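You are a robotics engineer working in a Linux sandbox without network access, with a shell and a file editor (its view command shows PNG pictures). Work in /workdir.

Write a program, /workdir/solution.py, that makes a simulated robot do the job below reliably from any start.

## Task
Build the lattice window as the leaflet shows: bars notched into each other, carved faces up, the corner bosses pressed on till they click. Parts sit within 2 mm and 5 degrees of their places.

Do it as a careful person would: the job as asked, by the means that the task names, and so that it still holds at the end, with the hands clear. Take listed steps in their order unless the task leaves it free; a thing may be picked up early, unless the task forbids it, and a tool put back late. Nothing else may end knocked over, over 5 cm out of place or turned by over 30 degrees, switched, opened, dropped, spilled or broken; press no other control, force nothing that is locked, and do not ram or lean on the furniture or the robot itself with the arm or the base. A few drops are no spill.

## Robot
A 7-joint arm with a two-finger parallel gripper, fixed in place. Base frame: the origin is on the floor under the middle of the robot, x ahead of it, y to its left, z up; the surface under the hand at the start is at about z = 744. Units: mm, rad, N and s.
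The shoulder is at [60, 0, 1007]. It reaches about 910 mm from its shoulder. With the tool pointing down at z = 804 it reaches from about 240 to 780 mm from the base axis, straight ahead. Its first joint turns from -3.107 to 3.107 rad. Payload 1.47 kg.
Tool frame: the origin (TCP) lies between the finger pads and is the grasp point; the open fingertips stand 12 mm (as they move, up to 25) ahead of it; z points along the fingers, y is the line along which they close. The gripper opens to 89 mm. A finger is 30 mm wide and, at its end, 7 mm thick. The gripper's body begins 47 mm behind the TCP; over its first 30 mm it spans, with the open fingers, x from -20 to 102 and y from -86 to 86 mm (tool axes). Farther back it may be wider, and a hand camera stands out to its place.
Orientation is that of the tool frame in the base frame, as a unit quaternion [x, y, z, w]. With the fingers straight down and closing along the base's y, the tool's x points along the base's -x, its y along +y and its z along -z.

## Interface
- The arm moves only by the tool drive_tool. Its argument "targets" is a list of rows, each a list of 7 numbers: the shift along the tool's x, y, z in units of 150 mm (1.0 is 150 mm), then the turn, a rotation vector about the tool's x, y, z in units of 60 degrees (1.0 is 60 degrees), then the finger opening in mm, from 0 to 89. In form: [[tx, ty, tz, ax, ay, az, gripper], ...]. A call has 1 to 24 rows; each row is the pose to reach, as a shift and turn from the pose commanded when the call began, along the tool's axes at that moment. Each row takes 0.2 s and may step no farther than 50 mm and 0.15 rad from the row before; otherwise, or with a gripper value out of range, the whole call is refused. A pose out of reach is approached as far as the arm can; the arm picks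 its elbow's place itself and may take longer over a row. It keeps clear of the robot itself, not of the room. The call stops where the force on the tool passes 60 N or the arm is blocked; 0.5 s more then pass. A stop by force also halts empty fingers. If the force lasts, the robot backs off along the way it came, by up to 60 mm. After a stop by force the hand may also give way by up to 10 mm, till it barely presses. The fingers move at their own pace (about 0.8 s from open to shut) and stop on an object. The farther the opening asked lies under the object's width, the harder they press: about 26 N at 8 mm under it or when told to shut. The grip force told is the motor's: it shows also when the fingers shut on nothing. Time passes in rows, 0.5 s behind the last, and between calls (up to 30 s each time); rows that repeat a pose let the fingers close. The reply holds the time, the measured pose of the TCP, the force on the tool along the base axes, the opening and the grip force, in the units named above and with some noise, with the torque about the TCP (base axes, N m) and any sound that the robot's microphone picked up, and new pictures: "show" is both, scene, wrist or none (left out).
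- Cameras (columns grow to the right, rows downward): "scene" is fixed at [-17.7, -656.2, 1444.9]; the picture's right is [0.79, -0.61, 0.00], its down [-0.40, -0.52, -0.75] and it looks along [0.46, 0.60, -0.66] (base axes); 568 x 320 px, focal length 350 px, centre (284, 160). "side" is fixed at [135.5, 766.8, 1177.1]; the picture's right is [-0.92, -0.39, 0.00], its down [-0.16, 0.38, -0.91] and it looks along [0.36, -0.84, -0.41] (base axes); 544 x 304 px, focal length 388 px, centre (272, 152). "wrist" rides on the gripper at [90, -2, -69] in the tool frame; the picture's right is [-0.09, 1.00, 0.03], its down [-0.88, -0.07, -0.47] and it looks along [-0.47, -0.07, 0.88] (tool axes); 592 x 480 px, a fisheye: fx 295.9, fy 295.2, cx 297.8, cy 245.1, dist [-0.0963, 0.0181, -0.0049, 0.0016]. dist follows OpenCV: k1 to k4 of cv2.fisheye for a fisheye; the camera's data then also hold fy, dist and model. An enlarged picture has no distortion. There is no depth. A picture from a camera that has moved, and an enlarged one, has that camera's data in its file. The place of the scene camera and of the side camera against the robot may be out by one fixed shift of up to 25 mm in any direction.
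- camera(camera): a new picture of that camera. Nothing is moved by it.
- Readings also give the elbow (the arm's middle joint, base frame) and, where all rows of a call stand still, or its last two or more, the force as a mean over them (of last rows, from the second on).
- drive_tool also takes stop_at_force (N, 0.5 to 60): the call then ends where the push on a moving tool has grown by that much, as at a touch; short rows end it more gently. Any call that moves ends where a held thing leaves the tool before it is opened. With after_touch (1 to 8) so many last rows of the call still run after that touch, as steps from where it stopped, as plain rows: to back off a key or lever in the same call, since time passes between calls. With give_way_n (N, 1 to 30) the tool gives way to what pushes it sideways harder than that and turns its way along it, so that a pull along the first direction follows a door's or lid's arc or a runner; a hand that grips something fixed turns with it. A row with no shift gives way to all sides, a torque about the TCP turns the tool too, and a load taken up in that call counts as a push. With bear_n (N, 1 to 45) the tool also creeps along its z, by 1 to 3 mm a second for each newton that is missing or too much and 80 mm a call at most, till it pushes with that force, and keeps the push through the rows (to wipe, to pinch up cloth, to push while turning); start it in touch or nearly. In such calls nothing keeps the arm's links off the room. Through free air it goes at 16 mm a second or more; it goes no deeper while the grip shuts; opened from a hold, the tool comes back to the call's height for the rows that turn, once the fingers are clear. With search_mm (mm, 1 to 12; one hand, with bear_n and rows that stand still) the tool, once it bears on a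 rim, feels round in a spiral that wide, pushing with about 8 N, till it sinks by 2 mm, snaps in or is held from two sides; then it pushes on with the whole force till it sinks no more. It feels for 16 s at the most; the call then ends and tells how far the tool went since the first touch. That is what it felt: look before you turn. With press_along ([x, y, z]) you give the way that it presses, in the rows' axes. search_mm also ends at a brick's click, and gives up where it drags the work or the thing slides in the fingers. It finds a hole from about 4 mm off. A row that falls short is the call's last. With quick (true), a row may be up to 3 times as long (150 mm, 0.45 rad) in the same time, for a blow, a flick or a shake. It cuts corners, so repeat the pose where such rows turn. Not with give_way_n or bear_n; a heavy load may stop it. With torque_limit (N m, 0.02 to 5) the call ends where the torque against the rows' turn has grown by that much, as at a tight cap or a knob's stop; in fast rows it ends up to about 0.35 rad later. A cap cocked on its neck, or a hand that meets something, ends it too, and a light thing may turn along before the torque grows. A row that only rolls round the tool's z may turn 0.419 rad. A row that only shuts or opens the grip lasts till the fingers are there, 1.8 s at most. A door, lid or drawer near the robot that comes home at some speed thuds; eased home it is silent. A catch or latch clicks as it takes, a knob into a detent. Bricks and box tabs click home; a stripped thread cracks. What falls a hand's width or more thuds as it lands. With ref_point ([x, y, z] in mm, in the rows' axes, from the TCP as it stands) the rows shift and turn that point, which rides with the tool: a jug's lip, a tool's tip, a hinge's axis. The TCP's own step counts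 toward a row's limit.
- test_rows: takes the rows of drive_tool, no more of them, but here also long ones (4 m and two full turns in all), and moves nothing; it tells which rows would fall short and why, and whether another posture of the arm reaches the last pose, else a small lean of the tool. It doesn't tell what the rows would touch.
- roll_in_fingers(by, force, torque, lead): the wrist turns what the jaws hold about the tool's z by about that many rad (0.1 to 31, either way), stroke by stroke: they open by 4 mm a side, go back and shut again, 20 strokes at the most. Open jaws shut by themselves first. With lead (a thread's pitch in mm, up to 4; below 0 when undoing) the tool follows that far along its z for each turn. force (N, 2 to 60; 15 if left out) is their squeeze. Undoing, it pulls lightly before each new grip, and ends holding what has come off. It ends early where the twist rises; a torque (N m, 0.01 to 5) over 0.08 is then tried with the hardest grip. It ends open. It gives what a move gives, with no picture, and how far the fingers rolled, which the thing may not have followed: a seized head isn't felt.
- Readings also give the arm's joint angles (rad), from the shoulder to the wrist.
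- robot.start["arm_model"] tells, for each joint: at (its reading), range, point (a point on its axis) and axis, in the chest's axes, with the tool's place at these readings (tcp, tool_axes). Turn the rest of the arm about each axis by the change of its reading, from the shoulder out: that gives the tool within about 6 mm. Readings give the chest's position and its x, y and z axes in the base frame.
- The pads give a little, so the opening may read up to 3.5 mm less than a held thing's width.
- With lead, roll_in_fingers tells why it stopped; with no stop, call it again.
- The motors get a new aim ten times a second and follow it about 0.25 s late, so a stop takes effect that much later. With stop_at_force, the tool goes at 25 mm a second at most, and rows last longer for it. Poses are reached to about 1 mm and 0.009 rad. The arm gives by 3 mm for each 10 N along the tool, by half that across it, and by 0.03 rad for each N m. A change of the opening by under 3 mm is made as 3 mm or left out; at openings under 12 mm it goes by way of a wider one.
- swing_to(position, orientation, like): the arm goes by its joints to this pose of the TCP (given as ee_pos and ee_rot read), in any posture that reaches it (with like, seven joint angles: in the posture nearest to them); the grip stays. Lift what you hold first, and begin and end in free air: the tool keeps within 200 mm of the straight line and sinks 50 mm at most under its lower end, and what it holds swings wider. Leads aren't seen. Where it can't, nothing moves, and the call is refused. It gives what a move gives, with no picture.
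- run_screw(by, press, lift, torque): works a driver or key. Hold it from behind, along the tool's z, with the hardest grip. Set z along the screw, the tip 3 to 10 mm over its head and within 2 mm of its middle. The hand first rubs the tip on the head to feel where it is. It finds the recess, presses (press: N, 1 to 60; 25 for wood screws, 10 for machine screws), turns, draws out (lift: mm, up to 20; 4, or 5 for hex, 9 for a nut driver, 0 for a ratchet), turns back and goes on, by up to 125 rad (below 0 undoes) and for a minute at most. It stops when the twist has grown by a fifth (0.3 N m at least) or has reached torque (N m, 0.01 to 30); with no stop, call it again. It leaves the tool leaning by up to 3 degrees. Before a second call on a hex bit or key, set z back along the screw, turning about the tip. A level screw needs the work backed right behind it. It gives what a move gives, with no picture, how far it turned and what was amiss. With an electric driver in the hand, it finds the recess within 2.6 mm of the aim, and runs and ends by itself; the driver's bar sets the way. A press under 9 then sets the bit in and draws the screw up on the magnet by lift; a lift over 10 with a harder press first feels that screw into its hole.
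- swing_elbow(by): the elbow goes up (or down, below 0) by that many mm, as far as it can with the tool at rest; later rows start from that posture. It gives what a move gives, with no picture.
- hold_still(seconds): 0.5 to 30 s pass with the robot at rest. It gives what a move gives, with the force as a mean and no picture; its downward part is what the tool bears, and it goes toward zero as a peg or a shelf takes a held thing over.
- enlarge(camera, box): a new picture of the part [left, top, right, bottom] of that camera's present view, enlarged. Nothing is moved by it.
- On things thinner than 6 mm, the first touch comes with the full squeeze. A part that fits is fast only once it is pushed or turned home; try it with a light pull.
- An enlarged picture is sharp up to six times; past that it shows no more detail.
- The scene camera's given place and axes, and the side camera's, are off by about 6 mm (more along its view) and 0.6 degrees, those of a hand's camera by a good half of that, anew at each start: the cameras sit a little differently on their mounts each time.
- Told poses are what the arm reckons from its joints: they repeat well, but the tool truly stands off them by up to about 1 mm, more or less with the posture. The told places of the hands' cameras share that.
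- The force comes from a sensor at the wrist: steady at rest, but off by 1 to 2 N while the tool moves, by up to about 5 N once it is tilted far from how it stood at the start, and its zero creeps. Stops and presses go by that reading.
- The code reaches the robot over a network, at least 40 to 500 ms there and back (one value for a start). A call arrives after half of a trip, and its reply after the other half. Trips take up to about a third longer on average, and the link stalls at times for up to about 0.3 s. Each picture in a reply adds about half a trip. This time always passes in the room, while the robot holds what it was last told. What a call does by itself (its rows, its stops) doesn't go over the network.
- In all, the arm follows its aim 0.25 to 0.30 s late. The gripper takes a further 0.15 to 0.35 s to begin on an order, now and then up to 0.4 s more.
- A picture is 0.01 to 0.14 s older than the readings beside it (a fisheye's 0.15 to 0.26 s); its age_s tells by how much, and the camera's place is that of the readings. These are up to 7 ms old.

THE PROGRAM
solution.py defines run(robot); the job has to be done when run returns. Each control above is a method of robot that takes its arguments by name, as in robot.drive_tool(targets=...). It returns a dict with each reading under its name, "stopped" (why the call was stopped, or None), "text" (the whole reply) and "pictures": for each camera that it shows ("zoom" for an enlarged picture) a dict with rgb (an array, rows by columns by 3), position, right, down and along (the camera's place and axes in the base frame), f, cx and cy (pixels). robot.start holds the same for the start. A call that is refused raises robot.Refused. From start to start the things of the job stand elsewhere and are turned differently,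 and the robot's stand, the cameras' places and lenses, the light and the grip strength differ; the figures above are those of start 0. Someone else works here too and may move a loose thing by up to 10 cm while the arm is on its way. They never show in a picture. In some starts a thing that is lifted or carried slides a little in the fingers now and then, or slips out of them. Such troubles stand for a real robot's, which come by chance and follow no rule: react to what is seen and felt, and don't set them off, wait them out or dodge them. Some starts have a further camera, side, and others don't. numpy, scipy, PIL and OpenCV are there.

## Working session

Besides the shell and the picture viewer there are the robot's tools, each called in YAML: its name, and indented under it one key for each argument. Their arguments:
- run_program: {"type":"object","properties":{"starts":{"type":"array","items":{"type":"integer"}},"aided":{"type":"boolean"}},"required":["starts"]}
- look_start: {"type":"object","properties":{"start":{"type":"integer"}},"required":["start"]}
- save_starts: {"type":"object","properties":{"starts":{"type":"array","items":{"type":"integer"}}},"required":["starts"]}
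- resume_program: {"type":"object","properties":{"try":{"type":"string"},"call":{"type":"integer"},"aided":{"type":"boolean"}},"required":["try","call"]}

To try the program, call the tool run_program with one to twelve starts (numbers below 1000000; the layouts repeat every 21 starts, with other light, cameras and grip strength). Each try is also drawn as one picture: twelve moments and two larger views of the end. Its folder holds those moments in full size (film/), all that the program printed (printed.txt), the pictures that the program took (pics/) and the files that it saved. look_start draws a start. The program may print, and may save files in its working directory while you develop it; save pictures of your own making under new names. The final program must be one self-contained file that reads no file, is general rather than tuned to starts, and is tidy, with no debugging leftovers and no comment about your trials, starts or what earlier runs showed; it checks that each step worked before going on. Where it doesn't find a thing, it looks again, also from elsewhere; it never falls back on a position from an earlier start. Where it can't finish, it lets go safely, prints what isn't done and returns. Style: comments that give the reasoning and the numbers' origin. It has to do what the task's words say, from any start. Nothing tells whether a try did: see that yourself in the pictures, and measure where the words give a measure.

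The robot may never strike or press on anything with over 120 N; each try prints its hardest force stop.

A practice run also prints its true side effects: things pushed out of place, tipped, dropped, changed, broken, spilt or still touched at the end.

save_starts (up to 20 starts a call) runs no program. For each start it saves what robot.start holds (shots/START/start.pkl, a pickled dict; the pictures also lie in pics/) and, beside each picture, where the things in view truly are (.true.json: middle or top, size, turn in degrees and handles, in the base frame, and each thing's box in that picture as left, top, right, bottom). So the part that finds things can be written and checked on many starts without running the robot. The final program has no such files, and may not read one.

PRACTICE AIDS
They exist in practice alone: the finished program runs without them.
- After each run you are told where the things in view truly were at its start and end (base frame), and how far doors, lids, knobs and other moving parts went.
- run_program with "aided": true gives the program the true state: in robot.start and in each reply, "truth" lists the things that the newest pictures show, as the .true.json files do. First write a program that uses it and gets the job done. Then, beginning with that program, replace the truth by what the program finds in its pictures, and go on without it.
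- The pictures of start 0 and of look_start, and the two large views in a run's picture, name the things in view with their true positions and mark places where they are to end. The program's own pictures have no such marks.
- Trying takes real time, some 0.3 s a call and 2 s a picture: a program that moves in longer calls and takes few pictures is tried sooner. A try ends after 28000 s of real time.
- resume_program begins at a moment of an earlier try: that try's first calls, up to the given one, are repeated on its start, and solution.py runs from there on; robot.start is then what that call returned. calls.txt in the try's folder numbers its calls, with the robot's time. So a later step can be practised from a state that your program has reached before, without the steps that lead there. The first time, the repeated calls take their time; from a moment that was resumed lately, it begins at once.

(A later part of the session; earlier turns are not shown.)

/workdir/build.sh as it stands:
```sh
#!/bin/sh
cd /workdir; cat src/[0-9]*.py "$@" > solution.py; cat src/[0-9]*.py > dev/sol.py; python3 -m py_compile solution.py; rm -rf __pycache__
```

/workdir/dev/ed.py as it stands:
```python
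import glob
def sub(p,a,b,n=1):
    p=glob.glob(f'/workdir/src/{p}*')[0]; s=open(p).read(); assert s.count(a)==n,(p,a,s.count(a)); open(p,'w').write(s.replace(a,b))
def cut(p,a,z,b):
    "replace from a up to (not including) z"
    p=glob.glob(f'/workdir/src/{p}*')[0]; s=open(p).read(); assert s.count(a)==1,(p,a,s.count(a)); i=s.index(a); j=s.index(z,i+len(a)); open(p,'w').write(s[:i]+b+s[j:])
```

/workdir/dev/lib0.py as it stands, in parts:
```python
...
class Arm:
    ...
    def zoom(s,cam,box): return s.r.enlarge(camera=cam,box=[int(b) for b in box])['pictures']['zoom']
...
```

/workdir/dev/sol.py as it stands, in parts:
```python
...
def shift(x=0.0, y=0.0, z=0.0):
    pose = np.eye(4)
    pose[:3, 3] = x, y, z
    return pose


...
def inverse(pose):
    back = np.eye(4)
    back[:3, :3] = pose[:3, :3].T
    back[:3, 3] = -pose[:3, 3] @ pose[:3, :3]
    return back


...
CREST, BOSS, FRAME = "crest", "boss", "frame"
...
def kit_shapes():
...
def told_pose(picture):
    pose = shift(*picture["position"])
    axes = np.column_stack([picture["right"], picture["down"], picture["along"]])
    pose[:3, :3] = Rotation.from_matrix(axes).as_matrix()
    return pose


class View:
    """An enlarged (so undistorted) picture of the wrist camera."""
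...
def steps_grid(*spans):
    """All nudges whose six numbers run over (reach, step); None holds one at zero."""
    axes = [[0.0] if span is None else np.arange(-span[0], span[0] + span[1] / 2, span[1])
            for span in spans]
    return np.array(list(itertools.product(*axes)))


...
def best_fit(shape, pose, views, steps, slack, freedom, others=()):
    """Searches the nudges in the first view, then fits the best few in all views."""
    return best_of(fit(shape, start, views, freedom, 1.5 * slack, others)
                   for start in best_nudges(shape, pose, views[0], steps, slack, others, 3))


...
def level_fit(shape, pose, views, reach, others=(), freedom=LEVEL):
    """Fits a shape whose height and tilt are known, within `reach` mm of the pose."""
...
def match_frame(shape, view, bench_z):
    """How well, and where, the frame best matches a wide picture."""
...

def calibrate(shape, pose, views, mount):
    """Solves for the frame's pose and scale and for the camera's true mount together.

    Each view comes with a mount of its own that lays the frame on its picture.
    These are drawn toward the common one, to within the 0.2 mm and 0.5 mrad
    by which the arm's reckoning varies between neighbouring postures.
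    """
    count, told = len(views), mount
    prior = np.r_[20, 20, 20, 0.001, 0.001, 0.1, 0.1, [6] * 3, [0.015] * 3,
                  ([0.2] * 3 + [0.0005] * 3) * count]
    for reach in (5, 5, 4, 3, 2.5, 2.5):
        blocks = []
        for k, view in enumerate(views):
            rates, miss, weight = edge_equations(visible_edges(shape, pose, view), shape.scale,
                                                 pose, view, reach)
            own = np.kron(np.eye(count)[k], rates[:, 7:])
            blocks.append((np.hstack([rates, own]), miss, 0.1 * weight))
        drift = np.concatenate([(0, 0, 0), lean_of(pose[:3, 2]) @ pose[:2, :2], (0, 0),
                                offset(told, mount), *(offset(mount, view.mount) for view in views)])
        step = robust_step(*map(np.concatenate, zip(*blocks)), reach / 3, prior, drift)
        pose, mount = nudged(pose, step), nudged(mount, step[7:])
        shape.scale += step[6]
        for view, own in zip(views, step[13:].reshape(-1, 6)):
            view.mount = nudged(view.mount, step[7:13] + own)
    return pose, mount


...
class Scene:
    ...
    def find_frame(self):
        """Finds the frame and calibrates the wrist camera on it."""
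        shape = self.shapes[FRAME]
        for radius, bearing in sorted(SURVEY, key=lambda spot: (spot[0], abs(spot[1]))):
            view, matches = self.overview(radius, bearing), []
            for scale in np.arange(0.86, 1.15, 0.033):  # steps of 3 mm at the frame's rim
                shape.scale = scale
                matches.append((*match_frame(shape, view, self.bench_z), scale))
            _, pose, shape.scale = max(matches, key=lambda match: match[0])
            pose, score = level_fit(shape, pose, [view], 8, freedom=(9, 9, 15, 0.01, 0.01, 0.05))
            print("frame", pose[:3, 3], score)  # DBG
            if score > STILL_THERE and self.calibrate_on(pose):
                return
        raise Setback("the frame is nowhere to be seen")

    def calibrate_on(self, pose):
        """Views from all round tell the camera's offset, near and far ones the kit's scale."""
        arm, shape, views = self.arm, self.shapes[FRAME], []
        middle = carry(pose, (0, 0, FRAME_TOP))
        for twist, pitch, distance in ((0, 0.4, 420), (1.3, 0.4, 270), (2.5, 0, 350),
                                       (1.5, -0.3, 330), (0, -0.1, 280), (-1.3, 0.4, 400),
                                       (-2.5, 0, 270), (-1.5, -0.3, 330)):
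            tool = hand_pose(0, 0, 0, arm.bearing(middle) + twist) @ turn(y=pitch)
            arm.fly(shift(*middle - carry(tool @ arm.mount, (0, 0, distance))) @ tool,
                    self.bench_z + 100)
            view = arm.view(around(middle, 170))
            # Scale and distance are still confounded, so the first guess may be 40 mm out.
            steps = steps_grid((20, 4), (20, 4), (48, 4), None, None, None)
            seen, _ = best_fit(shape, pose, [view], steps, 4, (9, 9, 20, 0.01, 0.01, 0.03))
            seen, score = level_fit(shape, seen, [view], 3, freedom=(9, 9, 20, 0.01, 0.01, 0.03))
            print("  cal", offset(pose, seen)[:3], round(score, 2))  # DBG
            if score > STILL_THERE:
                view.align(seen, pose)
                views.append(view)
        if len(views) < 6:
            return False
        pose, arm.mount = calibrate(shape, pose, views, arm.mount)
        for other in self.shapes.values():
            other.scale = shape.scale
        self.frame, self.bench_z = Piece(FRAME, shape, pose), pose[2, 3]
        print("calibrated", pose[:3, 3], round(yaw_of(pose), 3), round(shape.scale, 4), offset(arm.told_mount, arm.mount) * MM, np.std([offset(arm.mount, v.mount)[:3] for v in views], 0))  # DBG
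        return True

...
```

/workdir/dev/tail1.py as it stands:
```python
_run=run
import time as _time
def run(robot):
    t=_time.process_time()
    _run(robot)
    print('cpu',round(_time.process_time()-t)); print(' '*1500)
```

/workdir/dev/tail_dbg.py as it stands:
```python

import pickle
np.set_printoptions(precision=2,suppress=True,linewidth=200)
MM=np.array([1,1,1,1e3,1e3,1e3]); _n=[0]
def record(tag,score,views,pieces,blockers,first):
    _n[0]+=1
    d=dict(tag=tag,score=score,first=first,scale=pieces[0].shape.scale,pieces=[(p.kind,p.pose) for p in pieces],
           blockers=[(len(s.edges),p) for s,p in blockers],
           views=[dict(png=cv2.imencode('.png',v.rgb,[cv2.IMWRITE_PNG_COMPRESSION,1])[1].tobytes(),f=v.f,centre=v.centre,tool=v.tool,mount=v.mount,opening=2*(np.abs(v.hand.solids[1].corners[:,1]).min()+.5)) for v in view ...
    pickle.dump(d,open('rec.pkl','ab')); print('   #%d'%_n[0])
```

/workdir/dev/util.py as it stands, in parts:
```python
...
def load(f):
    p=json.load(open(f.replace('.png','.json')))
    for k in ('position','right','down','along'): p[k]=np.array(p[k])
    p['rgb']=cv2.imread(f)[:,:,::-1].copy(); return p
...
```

View /tmp/m.png

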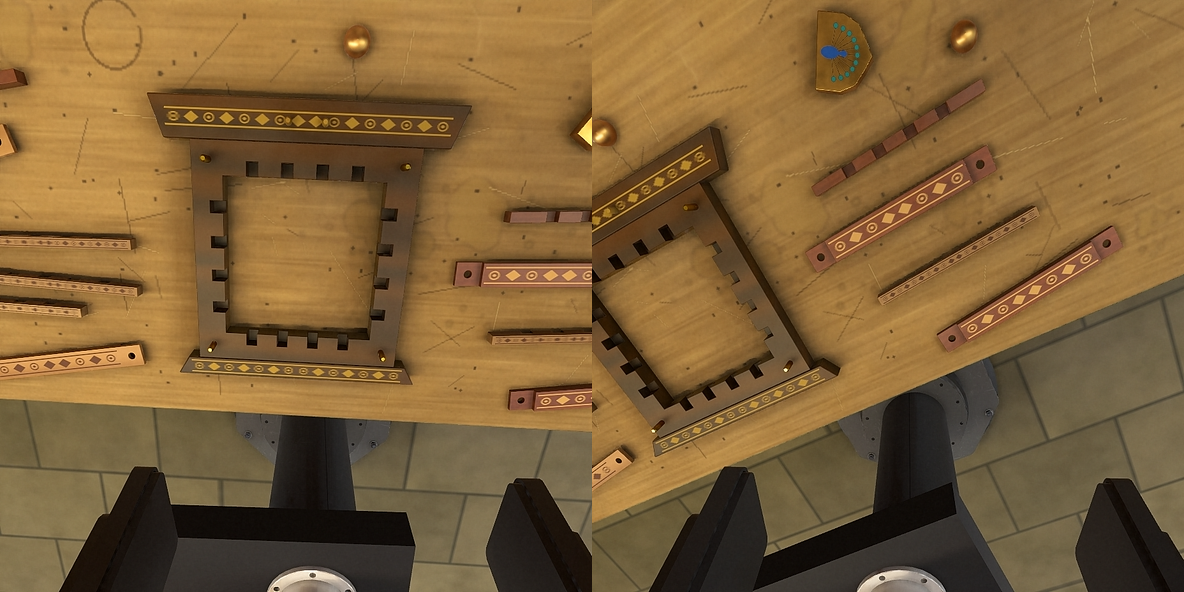

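```bash
cd /workdir/dev && python3 - <<'E'
from ed import *
cut('60','''            # Scale and distance are still confounded''','''            print("  cal"''','''            seen, score = rough_frame_fit(shape, pose, view)
''')
sub('60','''            pose, score = level_fit(shape, pose, [view], 8, freedom=(9, 9, 15, 0.01, 0.01, 0.05))
''','''            pose, score = rough_frame_fit(shape, pose, view)
''')
sub('50','''def calibrate(''','''def rough_frame_fit(shape, pose, view):
    """Before the calibration, scale and distance are confounded: the guess may be 40 mm out."""
    freedom = (9, 9, 20, 0.01, 0.01, 0.03)
    steps = steps_grid((20, 4), (20, 4), (48, 4), None, None, None)
    pose, _ = best_fit(shape, pose, [view], steps, 4, freedom)
    steps = steps_grid((3, 1), (3, 1), (9, 3), None, None, (0.016, 0.008))
    return best_fit(shape, pose, [view], steps, 1, freedom)


def calibrate(''')
E
cd .. && ./build.sh dev/tail_dbg.py dev/tail1.py && cd dev && cat > t11.py <<'E'
from off import *
import util
for run in ('015_start9','015_start1','015_start2','015_start3','014_start8','014_start13'):
    st=pickle.load(open(f"/workdir/shots/{run.split('start')[1]}/start.pkl",'rb')); T=shift(*st['ee_pos']); T[:3,:3]=Rotation.from_quat(st['ee_rot']).as_matrix(); M=inverse(T)@told_pose(st['pictures']['wrist'])
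    f=sorted(glob.glob(f'/workdir/runs/{run}/pics/*zoom.png'))[0]; p=json.load(open(f[:-3]+'json')); p['rgb']=cv2.imread(f)[:,:,::-1].copy()
    v=View(p,told_pose(p)@inverse(M),M,89); S=kit_shapes()[FRAME]; ms=[]
    for s in np.arange(0.86,1.15,.033): S.scale=s; ms.append((*match_frame(S,v,744.),s))
    _,pose,S.scale=max(ms,key=lambda m:m[0]); q,sc=rough_frame_fit(S,pose,v); print(run,round(S.scale,3),q[:3,3],round(sc,2))
E
python3 t11.py
```

```text
015_start9 0.926 [514.22  20.32 742.69] 0.42
015_start1 0.959 [508.75 -73.25 744.68] 0.8
015_start2 1.058 [460.71   1.35 736.27] 0.88
015_start3 0.926 [516.36 -47.32 737.73] 0.74
014_start8 1.058 [544.71  80.38 733.86] 0.8
014_start13 1.058 [507.63 -51.92 738.91] 0.87
```

run_program:
  starts: [9,16,4,5]

```text
start 9: the program ran to its end; ended at 1467 s after 999 calls; force stops 0; side effects: none; picture: runs/017_start9/film.png
truly, at the start (base frame, mm): dark lattice bar middle [560.0, -251.0, 742.0], turned -89.0 degrees; pale lattice bar middle [468.0, 327.0, 742.0], turned -94.0 degrees; dark lattice bar middle [700.0, 460.0, 742.0], turned 89.0 degrees; pale lattice bar middle [531.0, 266.0, 742.0], turned -91.0 degrees; dark lattice bar middle [808.0, 368.0, 742.0], turned -55.0 degrees; pale lattice bar middle [445.0, -256.0, 742.0], turned -88.0 degrees; dark lattice bar middle [655.0, 343.0, 742.0], turned -82.0 degrees; pale lattice bar middle [491.0, 265.0, 742.0], turned 86.0 degrees; side moulding middle [381.0, -303.0, 740.0], turned -84.0 degrees; cross moulding middle [597.0, 374.0, 740.0], turned -76.0 degrees; side moulding middle [507.0, -226.0, 740.0], turned -89.0 degrees; cross moulding middle [404.0, 283.0, 740.0], turned -82.0 degrees; peacock crest middle [634.0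, -244.0, 741.0], turned 146.0 degrees; corner boss middle [600.0, -335.0, 741.0], turned 108.0 degrees; corner boss middle [822.0, -226.0, 741.0], turned 175.0 degrees; corner boss middle [690.0, -23.0, 741.0], turned -78.0 degrees
truly, at the end (base frame, mm): dark lattice bar middle [563.0, 19.0, 749.0], turned 88.0 degrees; pale lattice bar middle [517.0, 5.0, 749.0], turned 178.0 degrees; dark lattice bar middle [471.0, 22.0, 749.0], turned 88.0 degrees; pale lattice bar middle [519.0, 66.0, 749.0], turned 178.0 degrees; dark lattice bar middle [502.0, 21.0, 749.0], turned 88.0 degrees; pale lattice bar middle [515.0, -26.0, 749.0], turned -2.0 degrees; dark lattice bar middle [532.0, 19.0, 749.0], turned -92.0 degrees; pale lattice bar middle [518.0, 36.0, 749.0], turned -2.0 degrees; side moulding middle [520.0, 105.0, 763.0], turned -2.0 degrees; cross moulding middle [602.0, 17.0, 763.0], turned -92.0 degrees; side moulding middle [514.0, -64.0, 763.0], turned -2.0 degrees; cross moulding middle [432.0, 24.0, 763.0], turned -92.0 degrees; peacock crest middle [644.0, 16.0, 764.0], turned -92.0 degrees; corner boss middle [430.0, -61.0, 776.0], turned -135.0 degrees; corner boss middle [436.0, 107.0, 776.0], turned 113.0 degrees; corner boss middle [598.0, -67.0, 776.0], turned -68.0 degrees
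-0.36  0.09 -0.47  2.72 -0.5   1.31] [-0.09  0.76 -0.28  1.7   1.26  0.64  1.32]
PICK boss [ 700.   -160.    741.67] att 0 seat along 0 pitch 0.00 roll 0.00 spare 12 bite 5.8 cost 0.49 twist -0.3 t 1396.3
  confirm boss [ 700.   -160.    741.67] [0.74 0.92 0.   0.08] 0.83
   #212
  confirm boss [ 700.74 -159.08  741.67] [-0.18  0.18 -0.   -1.69] 0.84
   #213
  grip 20.8 20.8 [0.4 0.  0.5] [-0.47 -0.31 -0.12  1.38 -2.46  3.09]
  load [-0.4   0.    0.    0.01  0.03  0.01] 0.97
   #214
  load [-0.05  0.08  0.    0.05  0.05  0.01] 0.92
   #215
   frame [ 0.44 -0.13 -0.03  0.55] 0.92
   #216
   home 7 0.53
   left 4.9 [ 0.1 -0.2 -0.1]
   left 1.7 [-0.1 -0.1  0.7]
  load [-0.19  0.02  0.    0.01  0.11  0.01] 0.96
   #217
   frame [-0.28  0.06  0.02 -0.  ] 0.92
   #218
   frame [ 0.12 -0.05  0.08  0.34] 0.96
   #219
  inspect [0.33 2.25] [-0.02  0.33  2.25] 0.81
   #220
   touch 1.4
   heard snap [-0.9 -0.1  6.7]
   pressed 0.0 [-4.3 -0.9 15.3] [0.  0.1]
The lattice window is built.
cpu 245

start 16: the program ran to its end; ended at 1077 s after 812 calls; force stops 0; side effects: none; picture: runs/017_start16/film.png
truly, at the start (base frame, mm): dark lattice bar middle [333.0, 314.0, 741.0], turned 110.0 degrees; pale lattice bar middle [392.0, 283.0, 741.0], turned -88.0 degrees; dark lattice bar middle [438.0, 268.0, 741.0], turned -84.0 degrees; pale lattice bar middle [477.0, 311.0, 741.0], turned -76.0 degrees; dark lattice bar middle [514.0, 380.0, 741.0], turned 97.0 degrees; pale lattice bar middle [606.0, -244.0, 741.0], turned 112.0 degrees; dark lattice bar middle [746.0, 407.0, 741.0], turned -84.0 degrees; pale lattice bar middle [666.0, 365.0, 741.0], turned 109.0 degrees; side moulding middle [393.0, -245.0, 739.0], turned 105.0 degrees; cross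 moulding middle [456.0, -271.0, 739.0], turned -81.0 degrees; side moulding middle [574.0, 311.0, 739.0], turned -82.0 degrees; cross moulding middle [537.0, -323.0, 739.0], turned -100.0 degrees; peacock crest middle [716.0, -419.0, 740.0], turned -85.0 degrees; corner boss middle [510.0, 193.0, 740.0], turned -124.0 degrees; corner boss middle [667.0, -120.0, 740.0], turned 71.0 degrees; corner boss middle [678.0, -297.0, 740.0], turned -154.0 degrees
truly, at the end (base frame, mm): dark lattice bar middle [456.0, 9.0, 749.0], turned 88.0 degrees; pale lattice bar middle [474.0, 56.0, 749.0], turned 178.0 degrees; dark lattice bar middle [424.0, 10.0, 749.0], turned -92.0 degrees; pale lattice bar middle [473.0, 24.0, 749.0], turned 178.0 degrees; dark lattice bar middle [520.0, 6.0, 749.0], turned 88.0 degrees; pale lattice bar middle [471.0, -40.0, 749.0], turned 178.0 degrees; dark lattice bar middle [489.0, 7.0, 749.0], turned -92.0 degrees; pale lattice bar middle [472.0, -8.0, 749.0], turned -2.0 degrees; side moulding middle [470.0, -81.0, 763.0], turned 178.0 degrees; cross moulding middle [383.0, 11.0, 763.0], turned 88.0 degrees; side moulding middle [476.0, 96.0, 763.0], turned 178.0 degrees; cross moulding middle [560.0, 5.0, 763.0], turned -92.0 degrees; peacock crest middle [605.0, 3.0, 764.0], turned -92.0 degrees; corner boss middle [564.0, 93.0, 777.0], turned 114.0 degrees; corner boss middle [381.0, -78.0, 777.0], turned -140.0 degrees; corner boss middle [387.0, 99.0, 777.0], turned 145.0 degrees
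ct [0.12 1.7 ] [-0.11  0.05  1.7 ] 0.88
   #152
   touch 0.5
   pressed 0.3 [-4.7  0.7 13.8] [0.  0.1]
PICK boss [ 678.03 -298.38  740.34] att 0 seat along 0 pitch 0.00 roll 0.00 spare 12 bite 6.1 cost 0.47 twist -0.1 t 1021.7
  confirm boss [ 678.03 -298.38  740.34] [-0.22  1.66  0.   -0.04] 1.0
   #153
  confirm boss [ 677.8  -296.72  740.34] [ -0.46  -0.19   0.   -11.76] 0.95
   #154
  grip 22.0 21.9 [-0.4  0.   0.5] [-0.06 -0.21  0.6  -4.9  -2.82  2.06]
  load [-0.08  0.45  0.    0.01  0.05  0.01] 0.93
   #155
  load [-0.07  0.03  0.    0.04  0.06  0.01] 0.95
   #156
   frame [-0.08  1.67 -0.05  0.19] 0.92
   #157
   home 1 0.29
   heard snap [-0.9  0.3  0.1]
   left 0.6 [-0.9  0.3  0.1]
  load [ 0.04 -0.04  0.    0.    0.09  0.02] 0.97
   #158
   frame [ 0.36 -0.25 -0.11  1.92] 0.92
   #159
   frame [-0.24  0.35  0.16  0.62] 0.91
   #160
  inspect [0.04 1.5 ] [0.03 0.02 1.5 ] 0.89
   #161
   touch 0.4
   pressed 0.3 [-3.8 -1.3 13.9] [0.1 0. ]
The lattice window is built.
cpu 176

start 4: the program ran to its end; ended at 1280 s after 823 calls; force stops 0; side effects: none; picture: runs/017_start4/film.png
truly, at the start (base frame, mm): dark lattice bar middle [349.0, 167.0, 740.0], turned -102.0 degrees; pale lattice bar middle [653.0, 162.0, 740.0], turned -109.0 degrees; dark lattice bar middle [607.0, 119.0, 740.0], turned -105.0 degrees; pale lattice bar middle [429.0, -495.0, 740.0], turned 86.0 degrees; dark lattice bar middle [556.0, 187.0, 740.0], turned -103.0 degrees; pale lattice bar middle [454.0, 132.0, 740.0], turned -100.0 degrees; dark lattice bar middle [414.0, 171.0, 740.0], turned -102.0 degrees; pale lattice bar middle [259.0, -418.0, 740.0], turned 81.0 degrees; side moulding middle [226.0, -357.0, 737.0], turned -99.0 degrees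; cross moulding middle [819.0, 138.0, 737.0], turned 59.0 degrees; side moulding middle [361.0, -408.0, 737.0], turned -95.0 degrees; cross moulding middle [508.0, 132.0, 737.0], turned -100.0 degrees; peacock crest middle [521.0, -358.0, 738.0], turned 156.0 degrees; corner boss middle [661.0, -247.0, 739.0], turned 68.0 degrees; corner boss middle [618.0, -203.0, 739.0], turned -35.0 degrees; corner boss middle [673.0, -35.0, 739.0], turned 92.0 degrees
truly, at the end (base frame, mm): dark lattice bar middle [407.0, -116.0, 748.0], turned -103.0 degrees; pale lattice bar middle [427.0, -104.0, 748.0], turned 167.0 degrees; dark lattice bar middle [473.0, -132.0, 748.0], turned -103.0 degrees; pale lattice bar middle [419.0, -137.0, 748.0], turned 167.0 degrees; dark lattice bar middle [440.0, -125.0, 748.0], turned -103.0 degrees; pale lattice bar middle [434.0, -71.0, 748.0], turned -13.0 degrees; dark lattice bar middle [373.0, -109.0, 748.0], turned 77.0 degrees; pale lattice bar middle [412.0, -171.0, 748.0], turned 167.0 degrees; side moulding middle [445.0, -29.0, 763.0], turned -13.0 degrees; cross moulding middle [332.0, -99.0, 763.0], turned -103.0 degrees; side moulding middle [402.0, -212.0, 763.0], turned -13.0 degrees; cross moulding middle [515.0, -142.0, 763.0], turned 77.0 degrees; peacock crest middle [560.0, -152.0, 764.0], turned -103.0 degrees; corner boss middle [310.0, -191.0, 778.0], turned -67.0 degrees; corner boss middle [493.0, -233.0, 778.0], turned 132.0 degrees; corner boss middle [536.0, -50.0, 778.0], turned -130.0 degrees
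] 0.77
   #148
   touch 2.05
   heard snap [-4.  -0.8 18.4]
   pressed 0.65 [-4.3 -0.1 18.1] [-0.2 -0.1]
PICK boss [ 495.99 -560.81  739.  ] att 0 seat along 0 pitch 0.00 roll 0.00 spare 12 bite 6.5 cost 0.50 twist -0.1 t 1214.0
  confirm boss [ 495.99 -560.81  739.  ] [-0.13  0.09 -0.    0.  ] 0.83
   #149
  confirm boss [ 495.86 -560.72  739.  ] [ 0.1  -0.16 -0.    2.08] 0.93
   #150
  grip 23.2 23.2 [ 0.1 -0.9  0.9] [ 0.23 -0.15 -0.08 -1.3  -6.17  0.37]
  load [ 0.32 -0.32 -0.   -0.05 -0.06  0.01] 0.95
   #151
  load [-0.06  0.03  0.01 -0.02 -0.02  0.01] 0.9
   #152
   frame [-0.14  0.48 -0.2   0.33] 0.9
   #153
   home 1 0.3
   left 2.3 [ 0.2 -0.8  0.4]
  load [ 0.05 -0.07 -0.   -0.03 -0.05  0.01] 0.95
   #154
   frame [-0.01 -0.31  0.09 -0.41] 0.94
   #155
   frame [-0.29  0.29  0.05  0.14] 0.94
   #156
  inspect [0.34 2.69] [0.33 0.05 2.69] 0.79
   #157
   touch 1.81
   heard snap [-1.9 -1.1 10.7]
   pressed 0.71 [-3.9  1.4 12.8] [-0.1  0.5]
The lattice window is built.
cpu 199

start 5: the program ran to its end; ended at 1461 s after 970 calls; force stops 0; side effects: none; picture: runs/017_start5/film.png
truly, at the start (base frame, mm): dark lattice bar middle [396.0, 250.0, 756.0], turned -85.0 degrees; pale lattice bar middle [456.0, 206.0, 756.0], turned -72.0 degrees; dark lattice bar middle [637.0, -446.0, 756.0], turned -70.0 degrees; pale lattice bar middle [666.0, 230.0, 756.0], turned -101.0 degrees; dark lattice bar middle [738.0, 345.0, 756.0], turned 74.0 degrees; pale lattice bar middle [613.0, 214.0, 756.0], turned -103.0 degrees; dark lattice bar middle [528.0, 243.0, 756.0], turned -90.0 degrees; pale lattice bar middle [497.0, 258.0, 756.0], turned 86.0 degrees; side moulding middle [445.0, -262.0, 754.0], turned -72.0 degrees; cross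 moulding middle [506.0, -262.0, 754.0], turned -87.0 degrees; side moulding middle [547.0, -312.0, 754.0], turned -87.0 degrees; cross moulding middle [562.0, 248.0, 754.0], turned -88.0 degrees; peacock crest middle [719.0, -266.0, 755.0], turned -70.0 degrees; corner boss middle [740.0, -182.0, 755.0], turned 163.0 degrees; corner boss middle [755.0, -385.0, 755.0], turned -106.0 degrees; corner boss middle [701.0, 34.0, 755.0], turned 107.0 degrees
truly, at the end (base frame, mm): dark lattice bar middle [507.0, -23.0, 763.0], turned -86.0 degrees; pale lattice bar middle [549.0, 25.0, 763.0], turned 4.0 degrees; dark lattice bar middle [596.0, -16.0, 763.0], turned -86.0 degrees; pale lattice bar middle [553.0, -34.0, 763.0], turned -176.0 degrees; dark lattice bar middle [537.0, -20.0, 763.0], turned -86.0 degrees; pale lattice bar middle [551.0, -4.0, 763.0], turned -176.0 degrees; dark lattice bar middle [567.0, -18.0, 763.0], turned 94.0 degrees; pale lattice bar middle [555.0, -64.0, 763.0], turned 4.0 degrees; side moulding middle [557.0, -101.0, 776.0], turned 4.0 degrees; cross moulding middle [470.0, -25.0, 776.0], turned -86.0 degrees; side moulding middle [546.0, 62.0, 776.0], turned 4.0 degrees; cross moulding middle [633.0, -13.0, 776.0], turned 94.0 degrees; peacock crest middle [675.0, -11.0, 777.0], turned -86.0 degrees; corner boss middle [476.0, -107.0, 789.0], turned -43.0 degrees; corner boss middle [464.0, 56.0, 789.0], turned -161.0 degrees; corner boss middle [628.0, 68.0, 789.0], turned 140.0 degrees
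.15 -0.07  1.35 -1.89  1.15 -1.8 ] [-0.41  0.68 -0.13  1.82  0.27  0.25 -0.22]
PICK boss [ 620.   -340.    755.48] att 0 seat along 0 pitch 0.00 roll 0.00 spare 12 bite 5.7 cost 0.46 twist 0.0 t 1393.0
  confirm boss [ 620.   -340.    755.48] [ 2.05 -1.22 -0.    0.04] 0.89
   #188
  confirm boss [ 622.05 -341.22  755.48] [-0.44  0.09 -0.    3.66] 1.0
   #189
  grip 19.6 20.3 [-0.4 -0.4 -0.1] [ 0.1  -0.21  0.22  1.39 -2.43 -4.24]
  load [-0.94  0.38 -0.    0.06  0.09  0.01] 0.95
   #190
  load [-0.14  0.06  0.    0.06  0.13  0.01] 0.95
   #191
   frame [-0.26  0.2   0.15  0.26] 0.95
   #192
   home 5 0.21
   left 6.6 [-0.6 -0.3  0.3]
   left 1.4 [-0.6 -0.4  0.4]
  load [ 0.01 -0.    0.01  0.09  0.13  0.01] 0.98
   #193
   frame [ 0.93  0.77 -0.15  2.65] 0.91
   #194
   frame [ 0.41  0.3   0.17 -0.06] 0.94
   #195
  inspect [0.35 2.44] [0.07 0.34 2.44] 0.93
   #196
   touch 1.4
   heard snap [-3.5 -1.5  9.5]
   pressed 0.3 [-4.5 -0.3 14.8] [0.1 0.2]
The lattice window is built.
cpu 211
```

```bash
cd /workdir && python3 dev/dig.py 17
```

```text
== 017_start16
calibrated [472 8. 732] -1.602 1.0054 | touch 0.08 [0.3 -0.2 0.] | straighten [1.41 0.32 -2.52 2.01 0.21 1.25 -0.17] | straighten [0.11 0.43 0.95 1.48 -0.45 1.02 0.25] | missing [] 17
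dark bar [746 408 740] bench pitch -0.40 roll -0.24 bite 6.3 cost 1.40 twist 1.2 t 363 :: load [0.04 0.45 0.85 -3.91 -2.57 20.76] 0.68 #30 | put [460 520 732]-0.47
crest [716 -418 739] bench pitch -0.40 bite 9.3 cost 0.43 twist 0.7 t 609 :: put [620 -340 732]-0.1
boss [509 193 740] seat bite 6.1 cost 0.47 twist 0.1 t 859 :: touch 0.59
boss [695 37 740] seat along 10 bite 5.7 cost 2.12 twist -2.1 t 910 :: frame [-0.33 -1.74 0.29 -1.97] 0.9 #139 | touch 0.78
boss [667 -119 740] seat bite 6.1 cost 0.58 twist -0.9 t 964 :: touch 0.5
boss [678 -298 740] seat bite 6.1 cost 0.47 twist -0.1 t 1021 :: frame [-0.08 1.67 -0.05 0.19] 0.92 #157 | touch 0.4 | The lattice window is built. | cpu 176
== 017_start4
calibrated [422 -121 731] -1.8 1.0657 | touch -0.18 [0. -0.3 0.3] | straighten [0.45 -0.71 -1.03 1.97 -0.67 1.46 0.54] | straighten [-0.29 -0.58 0.98 1.99 0.53 1.37 -0.43] | missing [] 17
dark bar [606 119 739] seat along -34 bite 13 cost 0.70 twist -2.1 t 409 :: left -0.7 [-1.1 0.3 3.4]
crest [520 -357 738] seat bite 11 cost 0.07 twist -1.3 t 728 :: confirm crest [520 -357 738] [-0.29 0.67 -0. -7.06] 0.6 #73
side moulding [361 -406 737] seat bite 10 cost 0.68 twist -0.7 t 777 :: frame [0.55 -0.34 0.2 4.01] 0.55 #88
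cross moulding [818 138 737] bench pitch -0.40 bite 8.3 cost 0.61 twist 0.9 t 923 :: put [700 140 731]0.43
boss [671 -34 739] seat along 5 bite 6.5 cost 0.64 twist 2.1 t 1088 :: inspect [0.21 2.61] [-0.19 -0.1 2.62] 0.82 #139
boss [495 -560 739] seat bite 6.5 cost 0.50 twist -0.1 t 1214 :: inspect [0.34 2.69] [0.33 0.05 2.69] 0.79 #157 | The lattice window is built. | cpu 199
== 017_start5
calibrated [544 -20.66 748] -1.499 0.9303 | touch 0.11 [0. -0.2 0.3] | straighten [1.42 0.31 -2.53 1.96 0.21 1.3 -0.17] | straighten [0.13 0.43 0.95 1.42 -0.44 1.08 0.24] | missing [] 17
dark bar [739 343 755] bench pitch -0.30 bite 10 cost 0.37 twist 0.8 t 354 :: put [520 460 748]-0.99
pale bar [498 257 755] seat bite 5.6 cost 0.60 twist 1.0 t 642 :: confirm pale bar [498 257 755] [-36.3 -2.24 -0. 31.24] 0.06 #69 | pale bar: it is no longer where it lay | second pale bar [459 340 755] up [-0.01 -0. 1.] low -0.0 0.86 0.77 #74 | second pale bar [459 340 755] up [-0.02 -0. 1.] low -0.0 0.66 0.7 #75
crest [719 -267 755] seat along -10 bite 10 cost 0.14 twist 0.7 t 759 :: frame [0.38 1.88 -0.1 -1.] 0.68 #94
cross moulding [563 247 754] seat along -45 bite 8.8 cost 0.69 twist 1.2 t 955 :: load [0.26 -0.11 1.64 0.46 -30.13 -1.91] 0.93 #129 | inspect [0.83 7.72] [0.52 0.57 4.02] 0.96 #132 | touch 3.75 | pressed 3.45 [-1.9 1.3 8.5] [0.3 0.2] | touch 7.34 | pressed 7.24 [-2.8 0.2 9.3] [0.1 -0.1] | touch 7.55 | pressed 7.65 [-1.4 0.2 8.3] [0.2 -0.3] | inspect [0.86 7.55] [0.76 0.14 3.83] 0.96 #135 | cross moulding: it doesn't sit in its place | frame [1.62 -22.21 -0.13 -0.81] 0.21 #137 | inspect [0.84 7.] [0.73 0.2 3.54] 0.97 #144 | touch 3.52 | pressed 3.42 [-3.1 -0.1 8.4] [0.2 0.] | touch 7.51 | pressed 7.41 [-2.6 -0.8 8.9] [0.2 -0.1] | touch 7.62 | pressed 7.42 [-2.2 0.5 8.6] [0.3 0.] | inspect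 [0.94 7.89] [0.79 0.3 3.98] 0.96 #147
boss [702 32 755] seat along -10 bite 5.7 cost 0.79 twist -2.2 t 1182 :: load [0.17 0.47 0. 0.02 -0.03 0.01] 0.51 #159
boss [755 -386 755] bench along 10 pitch -0.40 bite 4.9 cost 0.81 twist -0.0 t 1358 :: put [620 -340 748]1.35
boss [620 -340 755] seat bite 5.7 cost 0.46 twist 0.0 t 1393 :: The lattice window is built. | cpu 211
== 017_start9
frame [514 20.28 742] 0.4205167807935688 | calibrated [516 19.69 734] -1.606 0.956 | touch 0.42 [0.4 -0.4 0.5] | straighten [0.42 -0.68 -1.02 1.96 -0.64 1.45 0.51] | straighten [-0.25 -0.54 0.96 1.98 0.49 1.36 -0.4] | missing [] 17
dark bar [655 342 742] seat bite 12 cost 0.53 twist 1.2 t 311 :: left 0.2 [-1.9 0.3 5.3]
dark bar [808 367 742] bench along -15 roll 0.48 spare 5 bite 3.6 cost 2.79 twist -1.4 t 370 :: load [1.62 -0.36 -1.45 20.88 -31.9 -1.29] 0.59 #21 | load [-1.59 0.31 1.53 -11.33 15.96 6.61] 0.62 #22 | put [660 240 734]-0.94
dark bar [660 240 742] seat bite 12 cost 0.48 twist 0.0 t 415 :: confirm dark bar [661 237 742] [-15.98 -2.92 -0. 14.45] 0.03 #24 | dark bar: it is no longer where it lay | second dark bar [632 174 742] up [-0. -0.01 1.] low -0.0 0.88 0.75 #29 | second dark bar [632 174 742] up [-0. -0.01 1.] low -0.1 0.88 0.75 #30 | second dark bar [632 174 742] up [-0. 0.01 -1.] low -0.0 0.71 0.69 #31 | second dark bar [497 264 741] up [0. -0.43 -0.9] low -2.3 0.7 0.55 #32 | second dark bar [632 174 742] up [-0. 0.01 -1.] low -0.0 0.7 0.68 #33
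dark bar [700 459 742] bench pitch -0.70 bite 8.9 cost 0.75 twist 1.0 t 521 :: put [500 480 734]-0.26
crest [634 -244 741] seat along -5 bite 11 cost 0.14 twist -1.8 t 771 :: load [-0. 2.01 -0. 0.13 -0.14 -1.49] 0.63 #98 | crest: it has slid in the fingers | load [0.01 -0.09 -0. -0.22 0.01 -0.77] 0.65 #99 | put [580 200 734]-3.1 | confirm crest [580 200 741] [-0.29 -0.96 -0. 0.95] 0.57 #102 #103
boss [691 -23 741] seat bite 5.8 cost 0.51 twist -1.0 t 1054 :: boss: stopped in row 5: the held thing left the tool; the commanded pose is now the measured one | second boss [682 -22.68 741] up [-0. 0.02 1.] low 0.0 0.97 0.9 #155 | second boss [682 -22.68 741] up [0.01 0.02 1.] low 0.0 0.97 0.92 #156 | second boss [682 -22.69 741] up [0. 0.02 1.] low 0.0 0.94 0.92 #157 | second boss [685 -23.35 739] up [0. 0.99 -0.11] low -5.4 0.8 0.51 #158 | second boss [682 -22.58 735] up [-0. -0.04 -1.] low -6.0 0.76 0.61 #159 | second boss [680 -20.92 740] up [-0.08 0.99 0.12] low -5.5 0.72 0.6 #160 | second boss [682 -22.58 735] up [-0. -0.03 -1.] low -5.9 0.69 0.62 #161 | second boss [680 -21.04 739] up [-0.06 0.99 -0.09] low -5.4 0.69 0.6 #162
boss [745 -297 741] bench along 10 pitch -0.20 bite 5.9 cost 0.53 twist 0.4 t 1219 :: put [660 -260 734]0.49
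boss [660 -260 741] seat bite 5.8 cost 0.47 twist -0.1 t 1251 :: boss: stopped in row 9: the held thing left the tool; the commanded pose is now the measured one | second boss [639 -162 741] up [-0.02 0.09 1.] low 0.0 0.94 0.8 #191 | second boss [639 -162 741] up [0.02 0.05 1.] low 0.0 0.92 0.8 #192 | second boss [639 -162 741] up [-0.03 0.08 1.] low 0.0 0.92 0.76 #193 | second boss [642 -160 738] up [0.1 0.99 0.03] low -7.1 0.69 0.56 #197 | second boss [642 -160 738] up [-0.06 1. 0.02] low -6.9 0.67 0.56 #198
boss [639 -162 741] seat along 5 bite 5.8 cost 0.51 twist 0.3 t 1295 :: inspect [0.45 2.63] [0.45 -0.03 2.63] 0.83 #207
boss [822 -226 741] bench along -10 pitch 0.60 bite 4.5 cost 1.21 twist -2.3 t 1361 :: put [700 -160 734]-0.47
boss [700 -160 741] seat bite 5.8 cost 0.49 twist -0.3 t 1396 :: The lattice window is built. | cpu 245
```

```bash
cd /workdir && ls . src dev && wc -l src/*.py && cat build.sh
```

```text
.:
build.sh
dev
pics
runs
shots
solution.py
src
start0

dev:
ba.py
boss.py
cal_006_start0.pkl
cal_006_start13.pkl
cal_006_start15.pkl
cal_006_start8.pkl
dig.py
dims.py
dims0.py
ed.py
fake.py
lib0.py
mont.py
o1
o2
off.py
see.py
show.sh
sol.py
t1.py
t10.py
t11.py
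t2.py
t3.py
t4.py
t5.py
t6.py
t7.py
t8.py
t9.py
tail1.py
tail2.py
tail3.py
tail_dbg.py
tail_survey.py
util.py
v004.pkl
v005.pkl

src:
10_geom.py
20_parts.py
30_vision.py
35_search.py
40_arm.py
50_bench.py
55_room.py
60_scene.py
65_plan.py
70_build.py
   210 src/10_geom.py
   116 src/20_parts.py
   199 src/30_vision.py
   134 src/35_search.py
   224 src/40_arm.py
   176 src/50_bench.py
    98 src/55_room.py
   343 src/60_scene.py
   207 src/65_plan.py
   339 src/70_build.py
  2046 total
#!/bin/sh
cd /workdir; cat src/[0-9]*.py "$@" > solution.py; cat src/[0-9]*.py > dev/sol.py; python3 -m py_compile solution.py; rm -rf __pycache__
```

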